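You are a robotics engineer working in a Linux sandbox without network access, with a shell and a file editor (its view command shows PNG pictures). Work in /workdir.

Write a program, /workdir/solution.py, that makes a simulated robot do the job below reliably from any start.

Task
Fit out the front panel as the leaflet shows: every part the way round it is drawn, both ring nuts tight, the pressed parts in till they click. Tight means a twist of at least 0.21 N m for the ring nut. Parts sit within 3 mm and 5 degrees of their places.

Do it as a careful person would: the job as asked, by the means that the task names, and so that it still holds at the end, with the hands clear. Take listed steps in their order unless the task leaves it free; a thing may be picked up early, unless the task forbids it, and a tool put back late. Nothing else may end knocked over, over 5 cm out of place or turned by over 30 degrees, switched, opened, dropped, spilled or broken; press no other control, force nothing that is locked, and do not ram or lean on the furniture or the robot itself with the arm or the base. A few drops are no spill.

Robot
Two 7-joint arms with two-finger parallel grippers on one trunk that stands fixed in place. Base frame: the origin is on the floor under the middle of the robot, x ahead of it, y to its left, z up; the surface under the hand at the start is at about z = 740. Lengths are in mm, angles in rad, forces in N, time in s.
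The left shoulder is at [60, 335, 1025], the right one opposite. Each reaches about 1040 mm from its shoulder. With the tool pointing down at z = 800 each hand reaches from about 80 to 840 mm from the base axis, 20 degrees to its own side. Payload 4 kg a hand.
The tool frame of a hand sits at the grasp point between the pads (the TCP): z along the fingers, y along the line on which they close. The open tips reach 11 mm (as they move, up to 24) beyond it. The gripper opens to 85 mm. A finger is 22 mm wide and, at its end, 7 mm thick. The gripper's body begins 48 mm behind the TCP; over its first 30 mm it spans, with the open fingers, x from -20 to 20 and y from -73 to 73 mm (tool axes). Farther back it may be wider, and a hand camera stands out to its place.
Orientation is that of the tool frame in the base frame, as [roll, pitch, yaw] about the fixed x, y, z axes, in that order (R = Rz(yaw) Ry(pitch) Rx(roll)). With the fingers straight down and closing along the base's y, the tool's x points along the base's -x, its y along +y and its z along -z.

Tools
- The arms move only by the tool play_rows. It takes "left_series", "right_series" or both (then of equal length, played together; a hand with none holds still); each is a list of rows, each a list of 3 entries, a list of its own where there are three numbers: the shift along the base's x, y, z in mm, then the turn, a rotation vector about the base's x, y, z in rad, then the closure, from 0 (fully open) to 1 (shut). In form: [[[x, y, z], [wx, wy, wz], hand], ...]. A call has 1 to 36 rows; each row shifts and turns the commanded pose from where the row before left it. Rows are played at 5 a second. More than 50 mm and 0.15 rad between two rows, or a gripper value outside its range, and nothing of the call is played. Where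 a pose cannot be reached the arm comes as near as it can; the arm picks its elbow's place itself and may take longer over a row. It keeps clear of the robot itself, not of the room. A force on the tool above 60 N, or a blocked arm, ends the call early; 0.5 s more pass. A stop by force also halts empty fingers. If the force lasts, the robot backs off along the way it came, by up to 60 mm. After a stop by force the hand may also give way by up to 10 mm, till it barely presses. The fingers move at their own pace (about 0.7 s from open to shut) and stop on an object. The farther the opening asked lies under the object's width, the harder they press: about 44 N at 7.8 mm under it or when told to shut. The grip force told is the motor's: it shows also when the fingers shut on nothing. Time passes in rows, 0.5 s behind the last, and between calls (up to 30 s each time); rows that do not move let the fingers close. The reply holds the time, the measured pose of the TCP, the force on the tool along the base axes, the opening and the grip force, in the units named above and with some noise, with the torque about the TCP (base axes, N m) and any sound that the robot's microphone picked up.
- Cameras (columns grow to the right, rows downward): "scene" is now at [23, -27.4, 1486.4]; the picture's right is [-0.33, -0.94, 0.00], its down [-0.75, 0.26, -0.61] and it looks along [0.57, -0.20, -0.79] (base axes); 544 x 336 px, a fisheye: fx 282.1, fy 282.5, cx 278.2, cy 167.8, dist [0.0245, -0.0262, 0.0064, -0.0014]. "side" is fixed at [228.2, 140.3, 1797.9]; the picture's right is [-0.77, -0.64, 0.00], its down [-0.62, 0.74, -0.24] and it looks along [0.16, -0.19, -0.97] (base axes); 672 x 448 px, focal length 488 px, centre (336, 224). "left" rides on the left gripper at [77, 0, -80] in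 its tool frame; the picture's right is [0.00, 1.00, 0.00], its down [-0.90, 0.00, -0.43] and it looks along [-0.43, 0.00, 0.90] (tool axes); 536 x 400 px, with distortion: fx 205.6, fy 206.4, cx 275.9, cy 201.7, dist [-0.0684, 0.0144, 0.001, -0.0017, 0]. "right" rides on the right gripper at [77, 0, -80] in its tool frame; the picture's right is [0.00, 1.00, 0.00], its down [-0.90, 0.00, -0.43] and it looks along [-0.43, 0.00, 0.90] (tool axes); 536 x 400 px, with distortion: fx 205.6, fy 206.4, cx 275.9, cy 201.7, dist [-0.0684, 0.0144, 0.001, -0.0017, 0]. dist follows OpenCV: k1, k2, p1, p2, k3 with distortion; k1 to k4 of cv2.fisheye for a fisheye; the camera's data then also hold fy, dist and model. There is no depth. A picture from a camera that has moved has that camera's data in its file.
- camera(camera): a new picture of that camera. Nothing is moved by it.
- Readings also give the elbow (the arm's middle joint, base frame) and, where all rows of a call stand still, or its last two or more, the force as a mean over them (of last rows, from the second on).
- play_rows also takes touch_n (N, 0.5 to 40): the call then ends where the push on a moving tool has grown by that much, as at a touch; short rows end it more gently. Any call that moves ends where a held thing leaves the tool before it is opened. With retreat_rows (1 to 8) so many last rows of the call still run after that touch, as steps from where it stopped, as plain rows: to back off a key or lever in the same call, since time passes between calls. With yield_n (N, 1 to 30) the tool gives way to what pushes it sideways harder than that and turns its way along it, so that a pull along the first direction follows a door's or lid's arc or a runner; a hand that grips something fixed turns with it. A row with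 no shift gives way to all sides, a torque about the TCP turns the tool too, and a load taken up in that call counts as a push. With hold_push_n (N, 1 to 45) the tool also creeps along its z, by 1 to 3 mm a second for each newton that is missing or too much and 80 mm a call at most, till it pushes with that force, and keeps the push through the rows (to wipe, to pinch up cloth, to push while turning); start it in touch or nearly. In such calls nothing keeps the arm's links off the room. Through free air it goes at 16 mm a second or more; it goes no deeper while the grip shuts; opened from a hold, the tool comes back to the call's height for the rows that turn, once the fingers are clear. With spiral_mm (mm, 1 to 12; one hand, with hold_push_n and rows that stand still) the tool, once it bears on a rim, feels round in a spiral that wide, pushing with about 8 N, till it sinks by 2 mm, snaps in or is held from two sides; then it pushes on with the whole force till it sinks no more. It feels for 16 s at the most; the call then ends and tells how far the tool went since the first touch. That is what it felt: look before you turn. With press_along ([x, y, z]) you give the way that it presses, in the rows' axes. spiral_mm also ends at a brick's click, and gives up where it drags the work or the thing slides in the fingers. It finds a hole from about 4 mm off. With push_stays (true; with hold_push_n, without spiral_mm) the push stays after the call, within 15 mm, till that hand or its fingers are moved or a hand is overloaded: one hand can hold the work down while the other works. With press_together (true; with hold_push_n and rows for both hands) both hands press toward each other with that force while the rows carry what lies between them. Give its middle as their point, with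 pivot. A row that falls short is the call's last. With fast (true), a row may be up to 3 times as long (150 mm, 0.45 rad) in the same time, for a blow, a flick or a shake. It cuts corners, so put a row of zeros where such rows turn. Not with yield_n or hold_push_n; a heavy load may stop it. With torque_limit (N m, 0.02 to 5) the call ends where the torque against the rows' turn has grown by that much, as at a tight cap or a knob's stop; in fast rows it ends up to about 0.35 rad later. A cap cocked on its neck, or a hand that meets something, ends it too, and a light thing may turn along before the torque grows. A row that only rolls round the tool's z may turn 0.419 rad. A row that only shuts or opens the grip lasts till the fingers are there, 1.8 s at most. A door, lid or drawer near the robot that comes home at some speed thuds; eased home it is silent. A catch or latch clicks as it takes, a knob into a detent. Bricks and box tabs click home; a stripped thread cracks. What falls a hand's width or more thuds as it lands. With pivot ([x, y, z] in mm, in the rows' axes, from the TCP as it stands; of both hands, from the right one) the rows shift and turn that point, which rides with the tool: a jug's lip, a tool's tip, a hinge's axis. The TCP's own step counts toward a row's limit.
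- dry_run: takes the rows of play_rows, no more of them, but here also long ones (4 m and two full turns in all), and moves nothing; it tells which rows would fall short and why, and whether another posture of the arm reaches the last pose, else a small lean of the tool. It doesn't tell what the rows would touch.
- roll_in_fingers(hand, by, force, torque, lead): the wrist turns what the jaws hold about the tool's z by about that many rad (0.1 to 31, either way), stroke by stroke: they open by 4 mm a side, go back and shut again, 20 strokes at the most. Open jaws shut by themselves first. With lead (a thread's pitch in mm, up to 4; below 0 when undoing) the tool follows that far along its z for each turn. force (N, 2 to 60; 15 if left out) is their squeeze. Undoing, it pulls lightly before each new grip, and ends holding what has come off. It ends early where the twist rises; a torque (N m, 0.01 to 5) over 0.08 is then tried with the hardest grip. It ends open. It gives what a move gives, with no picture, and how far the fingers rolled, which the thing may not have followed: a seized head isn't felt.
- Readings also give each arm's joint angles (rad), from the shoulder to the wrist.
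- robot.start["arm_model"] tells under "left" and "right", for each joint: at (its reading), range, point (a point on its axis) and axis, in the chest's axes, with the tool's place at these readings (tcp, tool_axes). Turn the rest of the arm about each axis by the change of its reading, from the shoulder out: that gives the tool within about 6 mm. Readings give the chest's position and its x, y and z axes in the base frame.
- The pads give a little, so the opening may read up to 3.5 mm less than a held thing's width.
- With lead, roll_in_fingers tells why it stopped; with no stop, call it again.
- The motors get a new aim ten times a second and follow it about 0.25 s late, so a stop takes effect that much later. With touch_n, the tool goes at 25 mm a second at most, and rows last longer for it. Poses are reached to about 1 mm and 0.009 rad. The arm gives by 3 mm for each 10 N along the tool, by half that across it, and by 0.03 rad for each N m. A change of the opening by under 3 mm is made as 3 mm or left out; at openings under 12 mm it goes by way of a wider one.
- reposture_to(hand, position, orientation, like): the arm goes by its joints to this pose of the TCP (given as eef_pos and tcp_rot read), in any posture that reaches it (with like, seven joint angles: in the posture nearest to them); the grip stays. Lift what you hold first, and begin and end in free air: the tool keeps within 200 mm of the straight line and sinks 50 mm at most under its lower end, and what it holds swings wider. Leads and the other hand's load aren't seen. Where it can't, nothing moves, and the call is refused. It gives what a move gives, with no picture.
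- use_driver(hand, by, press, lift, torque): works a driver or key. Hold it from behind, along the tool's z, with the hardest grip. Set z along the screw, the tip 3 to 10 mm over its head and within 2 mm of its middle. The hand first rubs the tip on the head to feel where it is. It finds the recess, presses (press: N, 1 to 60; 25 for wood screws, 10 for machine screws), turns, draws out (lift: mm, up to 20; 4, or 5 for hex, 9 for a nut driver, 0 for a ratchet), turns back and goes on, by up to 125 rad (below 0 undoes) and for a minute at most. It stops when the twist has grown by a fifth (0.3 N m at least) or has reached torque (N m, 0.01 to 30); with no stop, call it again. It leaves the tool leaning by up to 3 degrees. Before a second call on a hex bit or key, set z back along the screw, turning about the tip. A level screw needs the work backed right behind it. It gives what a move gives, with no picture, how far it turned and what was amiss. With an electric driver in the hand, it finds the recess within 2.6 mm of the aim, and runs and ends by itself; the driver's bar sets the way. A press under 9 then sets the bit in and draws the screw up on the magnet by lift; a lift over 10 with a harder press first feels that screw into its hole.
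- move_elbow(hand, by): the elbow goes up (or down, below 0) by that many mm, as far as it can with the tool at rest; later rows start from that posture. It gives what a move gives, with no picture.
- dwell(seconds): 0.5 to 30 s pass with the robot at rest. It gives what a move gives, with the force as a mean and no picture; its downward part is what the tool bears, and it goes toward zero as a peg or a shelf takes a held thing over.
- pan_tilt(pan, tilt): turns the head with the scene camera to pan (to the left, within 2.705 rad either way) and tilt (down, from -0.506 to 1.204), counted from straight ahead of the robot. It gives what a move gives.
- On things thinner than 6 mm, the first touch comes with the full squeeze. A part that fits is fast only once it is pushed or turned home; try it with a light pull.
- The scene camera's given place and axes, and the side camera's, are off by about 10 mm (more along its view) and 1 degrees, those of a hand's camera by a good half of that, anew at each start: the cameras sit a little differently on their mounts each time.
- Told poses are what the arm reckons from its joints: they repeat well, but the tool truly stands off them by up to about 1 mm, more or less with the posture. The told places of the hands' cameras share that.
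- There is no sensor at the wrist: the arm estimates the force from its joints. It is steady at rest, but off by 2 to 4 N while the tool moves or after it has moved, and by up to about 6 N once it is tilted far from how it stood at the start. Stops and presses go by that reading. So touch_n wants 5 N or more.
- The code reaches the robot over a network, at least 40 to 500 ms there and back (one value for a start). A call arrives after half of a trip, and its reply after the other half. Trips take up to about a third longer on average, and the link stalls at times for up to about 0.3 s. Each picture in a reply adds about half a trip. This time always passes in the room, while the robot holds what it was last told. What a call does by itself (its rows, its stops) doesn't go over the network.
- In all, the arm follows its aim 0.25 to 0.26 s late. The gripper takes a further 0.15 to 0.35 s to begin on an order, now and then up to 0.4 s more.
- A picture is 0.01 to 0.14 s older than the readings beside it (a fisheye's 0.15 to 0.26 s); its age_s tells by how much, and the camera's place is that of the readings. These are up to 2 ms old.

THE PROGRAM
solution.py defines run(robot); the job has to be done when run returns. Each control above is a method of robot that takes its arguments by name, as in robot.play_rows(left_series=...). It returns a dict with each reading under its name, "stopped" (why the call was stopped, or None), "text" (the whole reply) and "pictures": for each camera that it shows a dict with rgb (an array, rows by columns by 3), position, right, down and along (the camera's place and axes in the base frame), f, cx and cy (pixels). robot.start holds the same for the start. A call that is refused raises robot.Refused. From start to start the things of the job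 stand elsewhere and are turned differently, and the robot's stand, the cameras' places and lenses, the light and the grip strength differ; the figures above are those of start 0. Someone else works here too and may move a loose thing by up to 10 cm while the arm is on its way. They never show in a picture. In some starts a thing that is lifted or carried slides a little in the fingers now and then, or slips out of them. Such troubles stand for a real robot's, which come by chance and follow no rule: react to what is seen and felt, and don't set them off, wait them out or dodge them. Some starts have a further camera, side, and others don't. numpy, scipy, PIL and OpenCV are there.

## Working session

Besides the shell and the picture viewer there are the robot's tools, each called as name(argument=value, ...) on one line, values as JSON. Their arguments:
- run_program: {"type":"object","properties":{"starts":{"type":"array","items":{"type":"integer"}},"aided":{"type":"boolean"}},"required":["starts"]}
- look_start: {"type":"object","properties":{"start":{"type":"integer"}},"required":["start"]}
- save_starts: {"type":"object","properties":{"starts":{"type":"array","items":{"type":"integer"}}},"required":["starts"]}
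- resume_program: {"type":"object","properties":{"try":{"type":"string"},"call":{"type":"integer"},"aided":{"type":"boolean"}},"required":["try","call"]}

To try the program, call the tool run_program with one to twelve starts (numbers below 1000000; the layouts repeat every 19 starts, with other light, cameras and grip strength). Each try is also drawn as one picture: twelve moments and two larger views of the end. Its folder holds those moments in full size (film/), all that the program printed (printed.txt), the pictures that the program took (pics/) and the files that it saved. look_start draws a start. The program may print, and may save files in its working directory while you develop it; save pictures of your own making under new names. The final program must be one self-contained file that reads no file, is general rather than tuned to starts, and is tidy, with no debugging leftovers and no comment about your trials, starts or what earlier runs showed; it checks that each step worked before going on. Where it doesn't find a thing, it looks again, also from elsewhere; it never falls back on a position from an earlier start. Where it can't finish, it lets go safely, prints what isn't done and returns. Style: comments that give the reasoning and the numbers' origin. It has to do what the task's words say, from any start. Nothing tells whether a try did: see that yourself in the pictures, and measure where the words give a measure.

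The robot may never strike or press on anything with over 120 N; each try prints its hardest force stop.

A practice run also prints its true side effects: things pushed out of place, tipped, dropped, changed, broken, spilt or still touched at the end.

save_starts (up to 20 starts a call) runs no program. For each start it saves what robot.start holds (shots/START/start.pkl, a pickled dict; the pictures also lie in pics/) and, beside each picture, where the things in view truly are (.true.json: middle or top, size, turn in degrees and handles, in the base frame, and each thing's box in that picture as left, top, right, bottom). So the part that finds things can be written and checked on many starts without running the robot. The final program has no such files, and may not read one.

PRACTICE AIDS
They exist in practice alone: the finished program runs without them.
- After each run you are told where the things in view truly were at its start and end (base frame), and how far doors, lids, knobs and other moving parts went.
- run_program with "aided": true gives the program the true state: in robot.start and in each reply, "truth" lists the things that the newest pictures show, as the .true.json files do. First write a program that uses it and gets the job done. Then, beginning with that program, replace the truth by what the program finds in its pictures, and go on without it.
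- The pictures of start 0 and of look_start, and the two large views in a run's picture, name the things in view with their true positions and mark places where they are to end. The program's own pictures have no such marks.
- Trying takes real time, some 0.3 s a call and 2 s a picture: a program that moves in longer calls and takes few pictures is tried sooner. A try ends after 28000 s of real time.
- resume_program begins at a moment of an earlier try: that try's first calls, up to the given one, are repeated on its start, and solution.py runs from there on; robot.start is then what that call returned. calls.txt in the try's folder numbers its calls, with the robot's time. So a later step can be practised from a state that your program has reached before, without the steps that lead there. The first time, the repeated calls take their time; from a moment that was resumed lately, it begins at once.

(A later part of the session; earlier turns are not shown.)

```bash
cd /workdir; cat src/h_job.py
```

```text
# --------------------------------------------------------------------------
# The job.
# --------------------------------------------------------------------------
class Job:
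    def __init__(self, robot):
        self.robot = robot
        self.arms = [Arm(robot, "left"), Arm(robot, "right")]
        self.loose, self.fitted = [], []
        self.busy = None  # the arm that is over the bench
        self.held = None  # the move under way
        self.surveys = self.clicks_before = 0

    def parts(self, without=None):
        return [(part.kind.shape, part.frame) for part in self.fitted + self.loose if part is not without]

    def things(self, without=None):
        return FIXED + self.parts(without)

    def relief(self, without=None):
        return Relief(self.parts(without), BARE)

    # ---- Getting about ----

    def travel(self, arm, goal, work=None, load=np.zeros((0, 3))):
        """Takes the hand over everything to `goal`, in a posture that suits the
        pose `work` below it. `load` holds a carried part's points in tool axes."""
        if self.busy not in (None, arm):
            self.park(self.busy)
        self.busy = arm
        here, relief = arm.tool, self.relief()
        points = np.vstack([*hand_points(round(arm.opening)), load])

        def clear(path):
            # Any spot may hold a part that has been moved there: they are up to 28 mm high.
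            return all(min(relief.room(tool, points, 16), apply(tool, points)[:, 2].min() - 28) > 9
                       for tool in path)

        options, costs = arm.postures(goal if work is None else work)
        if not len(costs):
            raise Trouble("a pose is out of reach")
        wanted = options[(costs + 0.08 * abs(options - arm.joints).sum(1)).argmin()]
        shift, twist = (goal - here)[:3, 3], turn_of(goal @ inverse(here))
        if length(twist) < 0.1 and length(shift) < 130 and abs(wanted - arm.joints).max() < 0.7:
            if clear(pose(shift * part) @ here for part in np.linspace(0.1, 0.9, 9)):
                arm.line(goal)
                return
        parts = np.linspace(0, 1, 25)
        for level in (0, 60, 80, 100, 120, 150, 190, 250, 330):
            start, end = (raised(tool, max(level - tool[2, 3], 0)) for tool in (here, goal))
            options = arm.postures(end)[0]
            if not len(options):
                continue
            joints = np.linspace(arm.joints, options[abs(options - wanted).sum(1).argmin()], 25)
            path = arm.tools(joints)
            offset = (start - path[0])[:3, 3]
            path = [pose(offset * (1 - part)) @ tool for part, tool in zip(parts, path)]
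            if clear(path):
                break
        else:
            raise Trouble("there is no clear way for the hand")
        if arm.off(start) > 2:
            arm.line(start)
        # In pieces, so that the arm keeps to the path that was checked.
        pieces = int(np.ceil(abs(joints[-1] - joints[0])[:6].max() / 0.8 + 1e-6))
        for index in np.linspace(0, 24, pieces + 1)[1:].astype(int):
            arm.swing(path[index], joints[index])
        if arm.off(goal) > 3:
            arm.line(goal)

    def park(self, arm):
        """High in front of its own shoulder, where the other arm never comes."""
        place = arm.shoulder + (330, 40 * arm.sign, 130)
        self.busy = arm
        self.travel(arm, inverse(arm.bench) @ pose(place, pointing_down(np.pi)))
        self.busy = None

    # ---- Finding the bench ----

    def find_bench(self):
        """Places the bench to about 3 cm by the head's camera."""
        # The search starts within reach ahead, on the 15 mm board on the table at z = 740.
        guess = pose((480, 0, 755))
        for pan, tilt in ((0, 1.0), (0.4, 0.9), (-0.4, 0.9), (0, 0.7)):
            self.robot.pan_tilt(pan=pan, tilt=tilt)
            picture = self.robot.camera(camera="scene")["pictures"]["scene"]
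            view = View(picture, inverse(guess) @ camera_pose(picture))
            agreement, middle, yaw = match_bench(view, 200, np.arange(-5, 6) * 4 * DEG)
            if agreement > 0.55:
                for arm in self.arms:
                    arm.bench = guess @ pose(middle * (1, 1, 0), turn(Z * yaw))
                return
        raise Trouble("the bench is not in sight")

    def calibrate(self, arm):
        """Finds the bench as this arm reckons it, and how its camera sits. Views
        from all round tell the two apart; a touch on the plate gives the height."""
        arm.grip(OPEN)
        views, tools = [], []
        for yaw, side, height in ((90, 0, 160), (150, 100, 120), (210, -100, 160),
                                  (270, 0, 110), (330, -100, 160), (30, 100, 120)):
            axes = pointing_down(yaw * DEG * arm.sign)
            tool = pose((0, side * arm.sign, height) - 35 * axes[:, 0], axes)
            if arm.strain(tool, 0) < np.inf:
                self.travel(arm, tool)
                views.append(arm.look())
                tools.append(arm.told)
        first = arm.bench

        def place(values):
            arm.bench = first @ pose(values[:3], turn(Z * values[3]))
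            arm.mount = pose(values[4:7], turn(values[7:]))
            for view, told in zip(views, tools):
                view.frame = inverse(arm.bench) @ camera_pose(view.picture) @ arm.mount
                view.hand = [(view.hand[0][0], inverse(arm.bench) @ told)]

        def errors(values):
            place(values)
            off = [view.pixels(Z * PLATE) - pixel for view, pixel in zip(views, middles)]
            return np.r_[np.ravel(off) / 2, values / spread]

        # The task gives the cameras' errors: 6 mm and 0.6 degrees.
        spread = np.array([30, 30, 4, 0.04, 6, 6, 6, 0.011, 0.011, 0.011])
        middles = [view.pixels(match_bench(view, 60)[1]) for view in views]
        values = least_squares(errors, 0 * spread, x_scale=spread, loss="soft_l1").x
        values, count = fit_to_plate(views, FIXED, place, values, spread, (10, 6, 3, 2))
        if len(views) < 3 or count < 60 * len(views):
            raise Trouble("the plate is not clearly seen")
        # Between the two sockets the plate is bare.
        arm.grip(0)
        spot = np.array([-72, 0, PLATE + tip_reach(0)])
        touch = min((pose(spot, pointing_down(yaw)) for yaw in (0, np.pi)), key=arm.strain)
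        self.travel(arm, raised(touch, 45), touch)
        arm.line(raised(touch, 16))
        if not arm.feel(raised(touch, -18)):
            raise Trouble("the plate is not where it is seen")
        first, spread[2] = raised(first, values[2] + arm.tool[2, 3] - spot[2]), 0.01
        arm.slide(Z * 50)
        arm.grip(OPEN)
        values[2] = 0
        fit_to_plate(views, FIXED, place, values, spread, (10, 6, 3, 2, 2))
        arm.calibrated = arm.bench

    # ---- Looking for parts ----

    def look(self, arm, over_plate=False):
        """A picture. Over the plate it also sets right the millimetre by which
        the arm's reckoning is off in its present posture."""
        arm.bench = arm.calibrated
        view, things = arm.look(), self.things()
        view.balance(things)
        if over_plate:
            if self.held:
                things = things + [(self.held.part.kind.shape, arm.tool @ inverse(self.held.grasp))]
            frame, (hand, tool) = view.frame, view.hand[0]

            def place(values):
                error = nudged(pose(), values, frame[:3, 3])
                view.frame, view.hand = error @ frame, [(hand, error @ tool)]
                arm.bench = arm.calibrated @ inverse(error)

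            spread = np.repeat([0.5, 0.002], 3)
            if fit_to_plate([view], things, place, 0 * spread, spread, (5, 3, 2))[1] < 25:
                place(0 * spread)
        return view

    def viewpoint(self, arm, spot, height, offsets):
        """The cost of, and the poses for, views that have a spot at these places in
        the tool's x and y. Close under the shoulder the hand has to lean."""
        outward = unit((spot - apply(inverse(arm.bench), arm.shoulder)) * (1, 1, 0))
        points, relief, choices = np.vstack(hand_points(OPEN)), self.relief(), []
        for yaw, lean in itertools.product(np.arange(12) * 30 * DEG, (0, 15 * DEG, -15 * DEG)):
            axes = turn(np.cross(Z, outward) * lean) @ pointing_down(yaw)
            tools = [pose(spot - axes @ (*offset, height), axes) for offset in offsets]
            rise = [max(12 - relief.room(tool, points, 16), 0) for tool in tools]
            tools = [raised(tool, up) for tool, up in zip(tools, rise)]
            cost = (max(arm.strain(tool, 0) for tool in tools) + max(rise) / 50 + 3 * abs(lean)
                    + 0.1 * length(turn_of(tools[0] @ inverse(arm.tool))) + 0.3 * (arm is not self.busy))
            choices.append((cost, tools))
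        return min(choices, key=lambda choice: choice[0])

    def views_of(self, spot, height, offsets, arms, over_plate=False):
        (cost, tools), arm = min(((self.viewpoint(arm, spot, height, offsets), arm) for arm in arms),
                                 key=lambda choice: choice[0][0])
        views = []
        for tool in tools if cost < np.inf else []:
            self.travel(arm, tool)
            if arm.opening < OPEN - 3:
                arm.grip(OPEN)
            views.append(self.look(arm, over_plate))
        return views

    def review(self, views, centre, half, doubted=None):
        """Brings the list of loose parts up to date in a region."""
        for part in [part for part in self.loose if (abs(part.middle - centre)[:2] < half).all()]:
            things = self.things(part)
            seen = best_views(views, part.middle * (1, 1, 0), things)
            if seen and part is not doubted:
                study = Study(part, seen, things, fine=False)
                part.frame = study.fit(part.frame, RESTING, rounds=3)
                part.belief = study.belief(part.frame)
            if part is doubted or part.belief < 0.18:
                self.loose.remove(part)
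        missing = Counter(kind for kind, _ in STEPS) - Counter(part.kind for part in self.loose + self.fitted)
        found = find_parts(views, centre, half, self.things(), missing)
        self.loose += sorted(found, key=lambda part: -part.belief)

    def survey(self):
        """Looks over the whole table, each time from other places."""
        aside = 35 * turn(Z * 2.4 * self.surveys) @ X * (self.surveys > 0)
        self.surveys += 1
        views = []
        for arm in sorted(self.arms, key=lambda arm: arm is not self.busy):
            for x, y in ((60, 90), (-40, 90), (-150, 60), (-120, 230), (-120, 380), (60, 380), (60, 230)):
                views += self.views_of(np.array([x, y * arm.sign, 0]) + aside, 150, [(50, 0)], [arm])
        self.review(views, -10 * X, (176, 480))

    def find(self, kind, seat):
        """A part of this kind, just seen from near: the one handled last, if any."""
        for _ in range(4):
            if not any(part.kind is kind for part in self.loose):
                self.survey()
            part = next((part for part in self.loose if part.kind is kind), None)
            if part is None:
                continue
            spot = np.r_[part.middle[:2], max(floor_at(part.middle), 0)]
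            # Three views 70 mm apart give a part's height to about half a millimetre.
            views = self.views_of(spot, 60, [(65, 35), (65, -35), (5, 0)], self.arms, spot[2] == PLATE)
            if views and length((part.frame[:3, 3] - seat)[:2]) < 5:
                refine(part, views, self.things(part))
                if part.belief > 0.18:
                    return part
            self.review(views, spot, 60, doubted=part)
            for part in self.loose:
                if part.kind is kind and length((part.middle - spot)[:2]) < 30:
                    refine(part, views, self.things(part))
                    self.loose.insert(0, self.loose.pop(self.loose.index(part)))
                    return part
        raise Trouble("it is nowhere to be seen")

    # ---- Moving a part ----

    def pick(self, move):
        arm, part = move.arm, move.part
        tool = part.frame @ move.grasp
        back = unit(Z - tool[:3, 1] * tool[2, 1])
        self.travel(arm, pose(back * 40) @ tool, tool)
        arm.grip(move.opening)
        # A last look, with this hand's own camera, in case the part has been moved.
        view = self.look(arm, floor_at(part.middle) == PLATE)
        study = Study(part, [view], self.things(part), fine=True)
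        frame = study.fit(part.frame, RESTING * (0.3, 0.3, 0.5, 1, 1, 0.1))
        if study.belief(frame) < 0.15 or length((frame - part.frame) @ (*part.kind.shape.middle, 1)) > 3:
            raise Trouble("the part is no longer where it was")
        part.frame, tool = frame, frame @ move.grasp
        for height, step in ((14, 3), (6, 2), (0, 1.5)):
            if arm.feel(pose(back * height) @ tool, step):
                if (arm.tool - tool)[2, 3] > 2:
                    raise Trouble("the fingers met something")
                arm.slide(back * 0.8)
        arm.grip(0)
        # The pads give by up to 3.5 mm; a roughly held part twists to any width.
        if not (-5 < arm.opening - move.hold.width < 2.5 if move.hold.exact else arm.opening > 4):
            raise Trouble("the fingers did not close on the part as planned")
        self.loose.remove(part)
        self.held, self.clicks_before = move, sum(arm.clicks for arm in self.arms)
        arm.slide(back * 30, step=4)

    def carry(self, move, frame, height):
        """Takes the held part to `height` over a pose."""
        self.travel(move.arm, raised(frame, height) @ move.grasp, frame @ move.grasp,
                    apply(inverse(move.grasp), move.part.kind.shape.points))

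    def check_hold(self, move):
        """Sees how the part sits in the fingers."""
        arm, view = move.arm, self.look(move.arm, move.purpose == "fit")
        if arm.opening < 4:
            raise Lost("the fingers are empty")
        if move.hold.exact:
            part = Part(move.part.kind, arm.tool @ inverse(move.grasp))
            study = Study(part, [view], self.things(), fine=True)
            frame = study.fit(part.frame, HELD, arm.tool[:3, :3])
            move.grasp = inverse(frame) @ arm.tool

    def let_go(self, frame):
        """Opens the fingers just clear of the part, now expected at `frame`, and lifts them away."""
        move, self.held = self.held, None
        move.part.frame = frame
        self.loose.insert(0, move.part)
        move.arm.grip(max(move.hold.width, move.arm.opening) + 2 * RELEASE_GAP)
        move.arm.slide(Z * 35, step=5)

    def set_down(self, move):
        arm = move.arm
        self.carry(move, move.goal, move.drop + 15)
        self.check_hold(move)
        arm.feel(raised(move.goal, move.drop - 3 * (move.drop < 1)) @ move.grasp)
        if (arm.tool @ inverse(move.grasp) - move.goal)[2, 3] > move.drop + 4:
            raise Trouble("something is in the way of the part")
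        self.let_go(move.goal)

    def insert(self, move):
        arm, kind = move.arm, move.part.kind

        def height():
            return (arm.tool @ inverse(move.grasp) - move.goal)[2, 3]

        for _ in range(2):
            self.carry(move, move.goal, kind.entry + 11)
            self.check_hold(move)
            # Friction shifts the arm as it starts downward, so the aim is set right
            # in stages. Inside the hole it only sinks, and lets the hole guide it.
            if not any(arm.feel(raised(move.goal, kind.entry + above) @ move.grasp) for above in (7, 4, 1.5)):
                arm.feel(raised(arm.tool, move.drop - height() - (move.drop < 1)))
            if height() > max(move.drop, kind.proud) + 2:
                arm.pause(3, hold_push_n=10, spiral_mm=4, press_along=(-arm.bench[:3, 2]).tolist())
            if height() < kind.entry - 3.5:
                self.let_go(raised(move.goal, kind.proud))
                return
            arm.slide(Z * 12, step=4)
        raise Trouble("the part does not go in")

    def recover(self, trouble):
        """Leaves the hand empty and clear: a part still held goes back where it was."""
        arm, move = self.busy, self.held
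        if move and not isinstance(trouble, Lost):
            try:
                arm.slide(Z * 20, step=4)
                self.carry(move, move.part.frame, 30)
                arm.feel(raised(move.part.frame, -3) @ move.grasp)
                self.let_go(move.part.frame)
                return
            except Trouble:
                pass
        if self.held:
            self.let_go(Part(move.part.kind, arm.tool @ inverse(move.grasp)).settled())
        elif arm:
            if arm.closure == 1 and arm.opening > 4:
                arm.grip(arm.opening + 9)
            arm.slide(Z * 40, step=8)

    # ---- Making a part fast ----

    def reach_over(self, part, seat, opening, tips, yaws):
        """Brings the fingers, pointing down, to 8 mm over the height `tips` at a
        seat. Gives the arm and the pose that has the fingertips at that height."""
        relief, points = self.relief(part), np.vstack(hand_points(opening))
        choices = [(arm, pose((*seat[:2], tips + tip_reach(opening)), pointing_down(yaw * DEG)))
                   for arm in self.arms for yaw in yaws]
        arm, tool = min(choices, key=lambda choice: (
            choice[0].strain(choice[1]) + 0.5 * (choice[0] is not self.busy)
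            + 0.1 * length(turn_of(choice[1] @ inverse(choice[0].tool)))
            + 2 * max(2 - relief.room(choice[1], points, 3), 0)))
        self.travel(arm, raised(tool, 45), tool)
        self.look(arm, over_plate=True)
        arm.grip(opening)
        for height, step in ((14, 4), (8, 2)):
            if arm.feel(raised(tool, height + part.frame[2, 3] - seat[2]), step):
                raise Trouble("the fingers met something")
        return arm, tool

    def press(self, part, seat):
        """Presses with the fingertips, a little harder each time, until it clicks."""
        kind = part.kind
        opening, top = kind.press
        # The fingers stand on the long sides of a box's rim.
        yaws = range(0, 360, 30) if kind.round else (0, 180) if kind.half[0] > kind.half[1] else (90, 270)
        arm, tool = self.reach_over(part, seat, opening, seat[2] + top, yaws)
        if not arm.feel(raised(tool, -3)):
            raise Trouble("the fingers found nothing to press")
        for force in range(10, 50, 5):
            arm.pause(5, hold_push_n=force)
            if self.clicked():
                break
        else:
            # The push's estimate may be 4 N too high; the arm gives 3 mm for 10 N.
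            arm.slide(-Z * 2.5, step=0.5)
        arm.slide(Z * 50, step=8)
        if not self.clicked():
            raise Trouble("it did not click")

    def clicked(self):
        return sum(arm.clicks for arm in self.arms) > self.clicks_before

    def tighten(self, part, seat):
        """Screws a nut down its last 4 mm of 1.5 mm thread, to 0.35 N m: the task
        asks for 0.21, and the wrist's torque is only an estimate."""
        width = 2 * NUT.half[0]
        # The tips extend as the fingers shut, and stay 2.5 mm clear of the ring.
        tips = seat[2] + 2.5 + tip_reach(width) - tip_reach(width + 10)
        arm, tool = self.reach_over(part, seat, width + 10, tips, range(0, 360, 30))
        if arm.feel(raised(tool, max(part.frame[2, 3] - seat[2], 0))):
            raise Trouble("the fingers met something")
        tight = False
        for _ in range(4):
            reply = arm.read(self.robot.roll_in_fingers(hand=arm.side, by=31, force=15, torque=0.35, lead=1.5))
            tight = "torque asked for" in reply["text"]
            if tight:
                break
        down = (arm.tool - tool)[2, 3] < 2
        arm.grip(width + 10)
        arm.slide(Z * 45, step=8)
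        if not (tight and down):
            raise Trouble("the nut did not run down and tighten")

    # ---- The steps ----

    def do_step(self, kind, seat):
        """Looks, does what the part's state calls for, and looks again."""
        failed, last = [], "it took too many moves"
        for attempt in range(14):
            try:
                part = self.find(kind, seat)
                if in_place(part, seat):
                    if kind.press:
                        self.press(part, seat)
                    elif kind is NUT:
                        self.tighten(part, seat)
                    self.loose.remove(part)
                    self.fitted.append(Part(kind, pose(seat)))
                    return
                arms = sorted(self.arms, key=lambda arm: arm is not self.busy)
                move = Planner(arms, self.relief(part), seat, failed).plan(part)
                if move is None:
                    raise Trouble("no grip reaches it")
                failed.append((move.arm, part.frame @ move.grasp))
                self.pick(move)
                (self.insert if move.purpose == "fit" else self.set_down)(move)
                failed.pop()
            except Trouble as trouble:
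                last = trouble
                print(f"{kind.name}: {trouble}; looking again")
                self.recover(trouble)
        raise Trouble(f"{kind.name}: {last}")


def in_place(part, seat):
    """Whether it is in its hole or on its pin, upright and turned as drawn, well
    inside the task's 3 mm and 5 degrees; pressing takes it the rest of the way."""
    kind, off = part.kind, part.frame[:3, 3] - seat
    highest = max(kind.entry - 3.5, 0) if kind.press else kind.proud + 2.5
    return (length(off[:2]) < 2.2 and off[2] < highest and part.tilt < 10 * DEG
            and (not kind.keyed or abs(heading(part.frame[:, 0])) < 3 * DEG))


def run(robot):
    job = Job(robot)
    try:
        job.find_bench()
        for arm in job.arms:
            job.park(arm)
        for arm in job.arms:
            job.calibrate(arm)
        for kind, seat in STEPS:
            job.do_step(kind, np.array(seat, float))
    except Trouble as trouble:
        print(f"Stopped: {trouble}")
    if job.busy:
        job.park(job.busy)
    left = [kind.name for kind, _ in STEPS[len(job.fitted):]]
    print("Not done: " + ", ".join(left) if left else "The panel is fitted out.")
```

```bash
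cd /workdir; cat dev/x6.py dev/log.py; cat runs/013_start0/printed.txt | cut -c1-200
```

```text
np.set_printoptions(suppress=True,precision=1,linewidth=200)
_run=run
def run(robot):
    robot=Logged(robot); T0=_time.process_time(); st={'P':None,'truth':[]}
    def now(): return '[%4.0f %4.0f c%d]'%(st.get('t',0),_time.process_time()-T0,robot._n)
    def wrap(cls,name,after=None,before=None):
        f=getattr(cls,name)
        def g(s,*a,**k):
            b=before(s,*a,**k) if before else None
            r=f(s,*a,**k)
            if 't' in getattr(robot,'last',{}): st['t']=robot.last['t']
            if after: after(s,r,b,*a,**k)
            return r
        setattr(cls,name,g)
    def true(part):
        tr=st['truth']; c=[t for t in tr if t['name']==part.kind.name]
        if not c or st['P'] is None: return ''
        t=min(c,key=lambda t:length(np.array(t['centre'])-st['P']-part.middle))
        return ' TRUE d%s tilt %s yaw %s'%(part.middle-(np.array(t['centre'])-st['P']),t['tilt'],t['yaw']+90)
    def show(p): return '%s at %s tilt %.0f yaw %.1f b %.2f'%(p.kind.name,p.frame[:3,3] if p.tilt<.2 else p.middle,p.tilt/DEG,heading(p.frame[:,0])/DEG,p.belief)+true(p)
    def looked(arm,v,b):
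        st['truth']=robot.last.get('truth') or []
        for t in st['truth']:
            if t['name']=='panel plate': st['P']=np.r_[t['centre'][:2],755.]
    wrap(Arm,'look',looked)
    def joblook(job,v,b,arm,over_plate=False):
        e=inverse(arm.bench)@arm.calibrated; st['reg']=(apply(e,arm.tool[:3,3])-arm.tool[:3,3])
        robot.note('view',tag='job',side=arm.side,frame=v.frame,tool=v.hand[0][1],opening=arm.opening,parts=[(p.kind.name,p.frame) for p in job.fitted+job.loose],held=job.held and (job.held.part.kind.name,job.held.grasp),step=len(job.fitted),why=st.get('why'))
    wrap(Job,'look',joblook)
    def why(w): return lambda *a,**k: st.update(why=w)
    wrap(Job,'calibrate',lambda j,r,b,arm:(print(now(),'cal',arm.side,arm.bench[:3,3],'yaw %.2f'%(turn_of(arm.bench)[2]/DEG),arm.mount[:3,3],turn_of(arm.mount)*1000),robot.note('cal',side=arm.side,bench=arm.bench,mount=arm.mount)))
    wrap(Job,'survey',lambda j,r,b:print(now(),'survey',len(j.loose),'missing',[k.name for k in Counter(k for k,_ in STEPS)-Counter(p.kind for p in j.loose+j.fitted)],'extra',[k.name for k in Counter(p.kind for p in j.loose+j.fitted)-Counter(k for k,_ in STEPS)]),why('survey'))
    wrap(Job,'find',lambda j,p,b,*a:print(now(),'see',show(p)),why('find'))
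    def tell(j,m):
        st['why']='pick'; a=m.part.frame@m.grasp; b=m.goal@m.grasp; f=lambda t:'%.0f/%.0f'%(np.arccos(-t[2,2].clip(-1,1))/DEG,heading(t[:,0])/DEG)
        print(now(),'  %s %s %s o%d %s>%s drop %.1f cost %.2f %s'%(m.purpose,m.arm.side[0],'' if m.hold.exact else 'ROUGH',m.opening,f(a),f(b),m.drop,m.cost,m.goal[:2,3].round() if m.purpose!='fit' else ''))
        return m.part.middle
    wrap(Job,'pick',lambda j,r,b,m:print(now(),'  picked: refit',m.part.middle-b,'w %.1f/%.1f'%(m.arm.opening,m.hold.width)),tell)
    def held(j,r,b,m):
        mid=m.part.kind.shape.middle; d=apply(inverse(m.grasp),mid)-apply(inverse(b),mid); p=Part(m.part.kind,m.arm.tool@inverse(m.grasp))
        print(now(),'  held d',d,'turn',turn_of(inverse(m.grasp)@b)/DEG,'reg',st['reg'],true(p))
    wrap(Job,'check_hold',held,lambda j,m:(st.update(why='held'),m.grasp)[1])
    def pause(arm,r,b,rows=1,**k):
        if 'spiral_mm' in k: print(now(),'  spiral',(arm.tool-b)[:3,3],robot.last['stopped'])
        elif 'hold_push_n' in k: st.setdefault('push',[]).append('%d:%.1f%s'%(k['hold_push_n'],arm.tool[2,3]+arm.tool[2,2]*tip_reach(arm.opening),'*' if robot.last.get('heard') else ''))
    wrap(Arm,'pause',pause,lambda arm,*a,**k:arm.tool)
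    wrap(Job,'let_go',None,lambda j,f:print(now(),'  let go at',(j.held.arm.tool@inverse(j.held.grasp)-j.held.goal)[:3,3],'F',j.held.arm.force))
    wrap(Job,'press',lambda j,r,b,*a:print(now(),'  pressed',' '.join(st.pop('push',[]))),why('press'))
    wrap(Job,'tighten',lambda j,r,b,*a:print(now(),'  tight'),why('tighten'))
    _run(robot); print(now())
import pickle as _pk, time as _time
def _pack(rep):
    rep=dict(rep)
    if rep.get('pictures'): rep['pictures']={c:{**p,'rgb':cv2.imencode('.png',np.asarray(p['rgb']))[1]} for c,p in rep['pictures'].items()}
    return rep
class Logged:
    def __init__(s,robot):
        s._r=robot; s.start=robot.start; s.Refused=robot.Refused; s._f=open('log.pkl','wb'); s._n=0
        _pk.dump(('start',{},_pack(robot.start)),s._f); s._f.flush()
    def note(s,name,**k):
        _pk.dump(('note',name,k),s._f); s._f.flush()
    def __getattr__(s,name):
        def call(**k):
            try: rep=getattr(s._r,name)(**k)
            except s._r.Refused as e:
                print('REFUSED',name,e); _pk.dump(('refused',k,{'text':str(e)}),s._f); raise
            s._n+=1; s.last=rep
            _pk.dump((name,k,_pack(rep)),s._f); s._f.flush()
            return rep
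        return call
[  74    2 c26] cal left [498.1 -59.6 755.2] yaw 0.03 [-6.2  7.2  0.6] [-13.2  -3.8  13.8]
[ 145    4 c50] cal right [497.7 -59.8 754.2] yaw 0.06 [0.1 1.  2.7] [-7.3  0.2 -0.8]
[ 145   94 c83] survey 15 missing [] extra []
[ 145  105 c89] see black insulating ring at [ -77.7 -162.4   -0. ] tilt 0 yaw -61.6 b 0.57 TRUE d[ 0.3 -0.4  0.5] tilt 0 yaw 92.0
[ 145  107 c89]   fit l  o40 0/-49>0/-48 drop 0.0 cost 0.21 
[ 278  107 c97]   picked: refit [-0.4  0.6  0. ] w 29.6/30.0
[ 278  107 c100]   held d [0.3 0.1 0. ] turn [-0.1 -0.4 -0.2] reg [ 0.1 -0.   0. ]  TRUE d[-0.4 -0.6  0.6] tilt 0 yaw 94.0
[ 278  107 c104]   let go at [-0.2  0.2  0.1] F [-0.1  0.6  3. ]
[ 297  111 c113] see black insulating ring at [-72.3  40.2  28. ] tilt 0 yaw -53.6 b 0.74 TRUE d[-0.3  0.2  0.5] tilt 0 yaw 94.0
[ 297  118 c124] see red insulating ring at [ -81.8 -222.1    0.1] tilt 0 yaw -83.0 b 0.82 TRUE d[ 0.2 -0.1  0.6] tilt 0 yaw 260.0
[ 297  119 c124]   fit r  o40 0/-49>0/-56 drop 0.0 cost 0.19 
[ 367  119 c132]   picked: refit [-0.3  0.2  0. ] w 29.6/30.0
[ 367  120 c135]   held d [0.1 0.1 0. ] turn [ 0.1 -0.7 -1. ] reg [ 0.   0.1 -0.2]  TRUE d[-0.5  0.4 -0.4] tilt 0 yaw 253.0
[ 367  120 c139]   let go at [-0.3  0.2 -0. ] F [0.2 0.7 0.9]
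[ 386  122 c148] see red insulating ring at [-72.2 -39.9  28. ] tilt 0 yaw -121.2 b 0.69 TRUE d[-0.1  0.1  0.5] tilt 0 yaw 251.0
[ 386  130 c154] see ring nut at [ -75.3 -284.8    0.1] tilt 0 yaw -72.7 b 0.71 TRUE d[-0.3  0.2  0.1] tilt 0 yaw 0.0
[ 386  131 c154]   fit r  o38 0/113>0/111 drop 0.0 cost 0.11 
[ 429  131 c162]   picked: refit [0.3 0.  0. ] w 25.8/28.0
[ 429  131 c167]   held d [ 0.2 -0.1  0. ] turn [ 0.2  0.2 -0.1] reg [-0.  -0.3 -0.2]  TRUE d[ 0.3 -0.3  0.1] tilt 0 yaw -2.0
[ 429  131 c171]   let go at [-0.4  0.1  4.3] F [ 0.5  1.7 -0.3]
[ 450  134 c180] see ring nut at [-71.9  39.9  41.4] tilt 0 yaw -85.1 b 0.66 TRUE d[ 0.1 -0.1  0.4] tilt 0 yaw -2.0
[ 558  134 c190]   tight
[ 564  143 c198] see ring nut at [   5.  -284.8    0.1] tilt 0 yaw -101.2 b 0.80 TRUE d[-0.   0.2  0.1] tilt 0 yaw 0.0
[ 564  144 c198]   fit r  o38 0/-73>0/-76 drop 0.0 cost 0.10 
[ 592  144 c206]   picked: refit [-0.   0.3  0. ] w 26.9/28.0
[ 592  144 c209]   held d [ 0.8 -0.1  0.1] turn [ 0.1 -0.4 -0.1] reg [ 0.   0.2 -0.1]  TRUE d[-0.2  1.  -0.1] tilt 0 yaw -9.0
[ 605  144 c214]   spiral [ 0.1  1.  -6.7] stopped in row 3 (right hand): it sank and bears again, or is held from two sides; the commanded pose is now the measured one
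[ 605  144 c214]   let go at [0.1 0.9 4.6] F [-0.9  1.2 -0.9]
[ 612  147 c223] see ring nut at [-72.  -40.   41.6] tilt 0 yaw -118.2 b 0.58 TRUE d[-0.   0.   0.6] tilt 0 yaw -9.0
ring nut: the nut did not run down and tighten; looking again
[ 738  150 c241] see ring nut at [-72.  -40.1  36.5] tilt 0 yaw -122.9 b 0.63 TRUE d[ 0.1 -0.1 -0.5] tilt 0 yaw -17.0
[ 770  150 c250]   tight
[ 774  156 c257] see dust cap at [-147.    98.2    8.1] tilt 90 yaw -33.2 b 0.72 TRUE d[0.  0.2 0.1] tilt 90 yaw -18.0
[ 774  167 c257]   shift r  o26 0/64>0/-30 drop 0.0 cost 0.44 [-139. -125.]
[ 813  168 c265]   picked: refit [-0.2 -0.5  0. ] w 16.0/16.0
[ 813  168 c269]   held d [-0.2  0.  -0. ] turn [0.  1.3 0.6] reg [0. 0. 0.]  TRUE d[-0.3  0.4  0.1] tilt 90 yaw 16.0
[ 813  168 c270]   let go at [0.4 0.7 0.5] F [-1.1  1.1 -0.6]
[ 834  185 c281] see dust cap at [-130.3 -131.5    8.1] tilt 90 yaw -118.5 b 0.70 TRUE d[-0.3 -0.5  0.1] tilt 90 yaw -29.0
[ 834  186 c281]   fit r  o26 55/151>35/148 drop 4.0 cost 2.56 
[ 883  186 c292]   picked: refit [ 0.1  0.  -0. ] w 15.3/16.0
[ 883  187 c297]   held d [ 0.  -0.1  0. ] turn [ 0.2  0.5 -0.7] reg [-0.1 -0.4 -0.2]  TRUE d[ 0.6 -0.1 -0.1] tilt 1 yaw 253.0
[ 883  187 c301]   let go at [-0.1 -0.6  3.9] F [0.  0.1 0.9]
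[ 911  189 c312] see dust cap at [-72.   40.2  38.5] tilt 0 yaw 148.7 b 0.92 TRUE d[-0.   0.2 -1. ] tilt 0 yaw 252.0
[ 935  189 c322]   pressed 10:60.4 15:60.2 20:59.0*
[ 943  197 c330] see dust cap at [-112.6  334.3   -7.1] tilt 90 yaw 175.5 b 0.47 TRUE d[ 0.4  0.3 -0.1] tilt 90 yaw 176.0
[ 943  205 c330]   shift l  o26 0/85>0/-0 drop 0.0 cost 0.94 [ 90. 270.]
[ 993  205 c343]   picked: refit [-0.   0.1 -0. ] w 16.0/16.0
[ 993  205 c347]   held d [-1.8 -0.1 -0.2] turn [ 0.2  1.5 -0.8] reg [-0. -0.  0.]  TRUE d[-0.2 -0.  -1.9] tilt 91 yaw -3.0
[ 993  205 c348]   let go at [-0.3 -0.2 -2. ] F [-0.5  0.7  2.7]
[1014  212 c359] see dust cap at [ 81.1 269.8   8. ] tilt 90 yaw -91.2 b 0.75 TRUE d[ 0.1 -0.2 -0. ] tilt 90 yaw -1.0
[1014  213 c359]   fit l  o26 55/-1>35/29 drop 4.0 cost 2.72 
[1050  214 c371]   picked: refit [-0.4  0.1 -0. ] w 15.6/16.0
[1050  214 c378]   held d [0.5 0.2 0. ] turn [ 0.   1.2 -0.9] reg [0.  0.3 0. ]  TRUE d[0.6 0.7 0.1] tilt 0 yaw 103.0
[1050  214 c382]   let go at [0.3 0.6 4.1] F [1.9 0.2 0.5]
[1085  216 c393] see dust cap at [-72.2 -39.8  38.5] tilt 0 yaw 30.1 b 0.89 TRUE d[-0.2  0.2 -1. ] tilt 0 yaw 103.0
dust cap: the fingers found nothing to press; looking again
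[1107  219 c407] see dust cap at [-72.  -39.6  38.7] tilt 0 yaw 26.3 b 0.86 TRUE d[-0.   0.4 -0.8] tilt 0 yaw 103.0
dust cap: the fingers found nothing to press; looking again
[1131  222 c421] see dust cap at [-72.  -39.9  38.6] tilt 0 yaw 14.1 b 0.88 TRUE d[-0.   0.1 -0.9] tilt 0 yaw 103.0
dust cap: the fingers found nothing to press; looking again
[1153  224 c435] see dust cap at [-71.7 -39.7  38.6] tilt 0 yaw 19.9 b 0.87 TRUE d[ 0.3  0.3 -0.9] tilt 0 yaw 103.0
[1175  224 c444]   pressed 10:60.1 15:59.2*
[1180  230 c452] see vent louvre at [ 76.  159.1   0.1] tilt 0 yaw 17.0 b 0.76 TRUE d[-0.   0.1  0.1] tilt 0 yaw 17.0
[1180  230 c452]   fit l  o66 0/107>0/90 drop 0.0 cost 0.01 
[1205  230 c460]   picked: refit [-0.1 -0.  -0. ] w 56.1/56.0
[1205  231 c464]   held d [-0.5  0.  -0.1] turn [-0.3 -1.  -0.1] reg [ 0.3 -0.1 -0.4]  TRUE d[ 0.3 -1.1  0.5] tilt 0 yaw 0.0
[1223  231 c469]   spiral [-1.2  1.5  0.1] stopped in row 3 (left hand): it sank and bears again, or is held from two sides; the commanded pose is now the measured one
[1223  231 c469]   let go at [-0.2  0.1  3.9] F [ 1.9  0.5 -0.9]
[1229  232 c478] see vent louvre at [-10.5   0.6  23.8] tilt 0 yaw -0.0 b 0.63 TRUE d[0.5 0.6 0.8] tilt 0 yaw 0.0
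vent louvre: the part left the fingers; looking again
[1265  234 c500] see vent louvre at [-10.1   0.6  22.8] tilt 0 yaw -0.0 b 0.66 TRUE d[-0.1  0.6  0.8] tilt 0 yaw 0.0
vent louvre: the fingers found nothing to press; looking again
[1286  235 c515] see vent louvre at [-10.2   0.5  22.6] tilt 0 yaw -0.0 b 0.65 TRUE d[-0.2  1.5  0.6] tilt 0 yaw 0.0
[1304  235 c523]   pressed 10:42.5 15:42.4 20:42.5 25:42.5 30:42.4 35:41.5* 10:41.5
[1308  241 c530] see rocker switch at [ 16.5 274.6   7.3] tilt 85 yaw -41.9 b 0.75 TRUE d[ 0.5 -0.4  0.3] tilt 85 yaw -42.0
[1308  241 c530]   stand l  o31 55/48>30/60 drop 0.0 cost 1.49 [ 70. 260.]
[1338  241 c541]   picked: refit [ 0.   0.1 -0. ] w 20.7/21.0
[1338  242 c546]   held d [ 0.5 -0.1  0.1] turn [-0.2 -0.1 -0.2] reg [-0. -0.  0.]  TRUE d[ 0.7 -0.3  0.4] tilt 0 yaw -30.0
[1338  242 c547]   let go at [0.2 0.5 0.1] F [-0.9  0.5  4.5]
[1363  249 c558] see rocker switch at [ 70.2 260.3  -0. ] tilt 0 yaw -30.2 b 0.71 TRUE d[0.2 0.2 0.3] tilt 0 yaw -30.0
[1363  249 c558]   fit l  o25 0/-30>0/-0 drop 0.1 cost 0.03 
[1392  249 c566]   picked: refit [ 0.5 -0.1 -0. ] w 15.0/14.6
[1392  250 c570]   held d [-0.2  0.1 -0. ] turn [-0.   0.4  0.2] reg [ 0.1 -0.2 -0.3]  TRUE d[ 0.5 -0.8 -0.5] tilt 1 yaw 0.0
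[1392  250 c574]   let go at [-0.2 -0.6  0.4] F [ 1.1  2.6 -0.2]
[1412  252 c583] see rocker switch at [40.3  0.3 16.9] tilt 0 yaw -0.7 b 0.21 TRUE d[0.3 0.2 1.2] tilt 0 yaw 0.0
rocker switch: the fingers found nothing to press; looking again
[1434  255 c597] see rocker switch at [40.1  0.3 16.4] tilt 0 yaw 0.1 b 0.24 TRUE d[0.2 0.2 0.7] tilt 0 yaw 0.0
rocker switch: the fingers found nothing to press; looking again
[1456  258 c611] see rocker switch at [40.   0.4 16.3] tilt 0 yaw 1.0 b 0.25 TRUE d[0.1 0.3 0.6] tilt 0 yaw 1.0
rocker switch: the fingers found nothing to press; looking again
[1478  260 c625] see rocker switch at [40.3  0.2 16.5] tilt 0 yaw 0.2 b 0.24 TRUE d[0.3 0.2 0.9] tilt 0 yaw 0.0
rocker switch: the fingers found nothing to press; looking again
[1500  263 c639] see rocker switch at [40.4  0.1 16.8] tilt 0 yaw -0.1 b 0.23 TRUE d[0.4 0.1 1.1] tilt 0 yaw 0.0
rocker switch: the fingers found nothing to press; looking again
[1522  266 c653] see rocker switch at [40.1  0.4 16.1] tilt 0 yaw 1.0 b 0.26 TRUE d[0.1 0.3 0.4] tilt 0 yaw 1.0
[1548  266 c664]   pressed 10:37.3 15:36.9 20:36.7 25:36.0*
current meter: the part left the fingers; looking again
[1562  272 c676] see current meter at [-153.2  205.    -0. ] tilt 0 yaw -166.2 b 0.76 TRUE d[3.8 6.  0.5] tilt 0 yaw 194.0
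[1562  272 c676]   fit l  o39 0/-76>0/90 drop 0.2 cost 0.26 
[1591  272 c684]   picked: refit [ 0.2 -0.4 -0. ] w 28.9/28.8
[1591  272 c689]   held d [0.5 0.  0.1] turn [0.2 0.5 0.1] reg [-0. -0.  0.]  TRUE d[ 3.8  5.9 -0.1] tilt 1 yaw 0.0
[1624  272 c692]   spiral [-1.8 -5.  -0.5] None
[1624  273 c697]   held d [-0.2 -0.3  0. ] turn [ 0.2  0.2 -0.2] reg [-0. -0.  0.]  TRUE d[ 4.5  5.7 -0.5] tilt 1 yaw 0.0
[1650  273 c701]   spiral [-4.5 -5.  -9.3] stopped in row 3 (left hand): it sank and bears again, or is held from two sides; the commanded pose is now the measured one
current meter: the part does not go in; looking again
[1650  273 c707]   let go at [-232.5  182.8  -12.2] F [-0.7  2.3  4.8]
[1681  278 c718] see current meter at [-153.5  204.7   -0. ] tilt 0 yaw -166.5 b 0.68 TRUE d[-0.5 -0.3  0.5] tilt 0 yaw 194.0
[1681  278 c718]   fit l  o58 0/14>0/180 drop 0.2 cost 0.26 
[1710  278 c726]   picked: refit [ 0.6  0.6 -0. ] w 47.9/48.0
[1710  279 c731]   held d [ 1.6 -0.2  0.3] turn [0.6 2.1 0.6] reg [-0.1  0.2 -0.1]  TRUE d[-2.5  0.3  3.5] tilt 1 yaw 0.0
[1736  279 c736]   spiral [ -2.8   0.9 -15.6] stopped in row 3 (left hand): it sank and bears again, or is held from two sides; the commanded pose is now the measured one
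[1736  279 c736]   let go at [-2.9  0.3  4.9] F [-0.4  0.9  0.8]
[1745  281 c745] see current meter at [80.2 22.1 12.4] tilt 0 yaw 0.2 b 0.65 TRUE d[ 0.2 -0.9 -0.1] tilt 0 yaw 0.0
current meter: the fingers found nothing to press; looking again
[1768  283 c759] see current meter at [80.6 22.2 12.4] tilt 0 yaw -0.1 b 0.62 TRUE d[ 0.6  0.2 -0.1] tilt 0 yaw 0.0
current meter: the fingers found nothing to press; looking again
[1789  285 c773] see current meter at [80.7 22.1 12.5] tilt 0 yaw -0.1 b 0.60 TRUE d[0.6 0.1 0. ] tilt 0 yaw 0.0
current meter: the fingers found nothing to press; looking again
[1810  288 c787] see current meter at [80.7 22.1 12.4] tilt 0 yaw -0.1 b 0.61 TRUE d[ 0.7  0.1 -0.1] tilt 0 yaw 0.0
current meter: the fingers found nothing to press; looking again
[1832  290 c801] see current meter at [80.6 22.1 12.6] tilt 0 yaw 0.0 b 0.60 TRUE d[0.6 0.1 0.1] tilt 0 yaw 0.0
[1858  290 c812]   pressed 10:38.9 15:38.8 20:38.7 25:37.7*
[1866  297 c821] see green lamp at [-63.4 370.6  -8.5] tilt 90 yaw -48.1 b 0.52 TRUE d[ 0.6 -0.4  0.5] tilt 90 yaw -47.0
[1866  298 c821]   fit l  o23 45/42>45/-95 drop 8.2 cost 2.97 
[1900  298 c832]   picked: refit [ 0.6  0.6 -0. ] w 12.2/13.0
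[1900  298 c836]   held d [ 0.2 -0.1  0. ] turn [0.  0.7 0.7] reg [-0.6  0.6 -0.3]  TRUE d[1.3 0.4 1. ] tilt 1 yaw 175.0
[1900  298 c840]   let go at [-0.   0.2  7.5] F [-1.1  0.8  1.8]
[1930  301 c852] see green lamp at [ 79.9 -26.   14.9] tilt 0 yaw 77.1 b 0.67 TRUE d[-0.1 -0.   0.9] tilt 0 yaw 176.0
green lamp: the fingers found nothing to press; looking again
[1952  303 c866] see green lamp at [ 79.6 -26.   15.1] tilt 0 yaw 37.3 b 0.65 TRUE d[-0.4 -0.1  1.1] tilt 0 yaw 176.0
green lamp: the fingers found nothing to press; looking again
[1974  306 c880] see green lamp at [ 80.1 -26.3  14.9] tilt 0 yaw 43.5 b 0.67 TRUE d[-0.9 -0.3  0.9] tilt 0 yaw 176.0
green lamp: the fingers found nothing to press; looking again
[1996  308 c894] see green lamp at [ 79.9 -25.9  14.7] tilt 0 yaw 35.9 b 0.67 TRUE d[-0.1  0.1  0.7] tilt 0 yaw 176.0
green lamp: the fingers found nothing to press; looking again
[2017  311 c908] see green lamp at [ 79.7 -25.8  14.7] tilt 0 yaw 52.2 b 0.67 TRUE d[-0.3  0.2  0.7] tilt 0 yaw 176.0
green lamp: the fingers found nothing to press; looking again
[2039  313 c922] see green lamp at [ 79.7 -25.9  14.8] tilt 0 yaw 59.7 b 0.66 TRUE d[-0.3  0.1  0.8] tilt 0 yaw 176.0
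green lamp: the fingers found nothing to press; looking again
[2062  315 c936] see green lamp at [ 80.  -25.8  14.9] tilt 0 yaw 81.2 b 0.66 TRUE d[0.  0.2 0.9] tilt 0 yaw 176.0
green lamp: the fingers found nothing to press; looking again
[2083  318 c950] see green lamp at [ 80.  -25.8  15. ] tilt 0 yaw 52.3 b 0.64 TRUE d[-1.   0.1  1. ] tilt 0 yaw 175.0
green lamp: the fingers found nothing to press; looking again
[2105  321 c964] see green lamp at [ 79.9 -25.9  14.7] tilt 0 yaw 14.5 b 0.66 TRUE d[-0.1  0.   0.7] tilt 0 yaw 174.0
green lamp: the fingers found nothing to press; looking again
[2127  323 c978] see green lamp at [ 80.1 -26.2  14.8] tilt 0 yaw 29.6 b 0.67 TRUE d[-0.9 -0.2  0.8] tilt 0 yaw 175.0
green lamp: the fingers found nothing to press; looking again
[2149  326 c992] see green lamp at [ 80.  -25.7  14.9] tilt 0 yaw 40.2 b 0.63 TRUE d[-0.9  0.3  0.9] tilt 0 yaw 174.0
green lamp: the fingers found nothing to press; looking again
[2171  329 c1006] see green lamp at [ 80.1 -25.7  14.8] tilt 0 yaw 22.0 b 0.65 TRUE d[-0.9  0.2  0.8] tilt 0 yaw 173.0
green lamp: the fingers found nothing to press; looking again
[2193  332 c1020] see green lamp at [ 79.5 -25.9  14.7] tilt 0 yaw 9.5 b 0.67 TRUE d[-0.4  0.1  0.7] tilt 0 yaw 173.0
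green lamp: the fingers found nothing to press; looking again
Stopped: green lamp: the fingers found nothing to press
Not done: green lamp, yellow lamp, white scale ring, blue scale ring, pointer knob, pointer knob
[2202  332 c1030]
```

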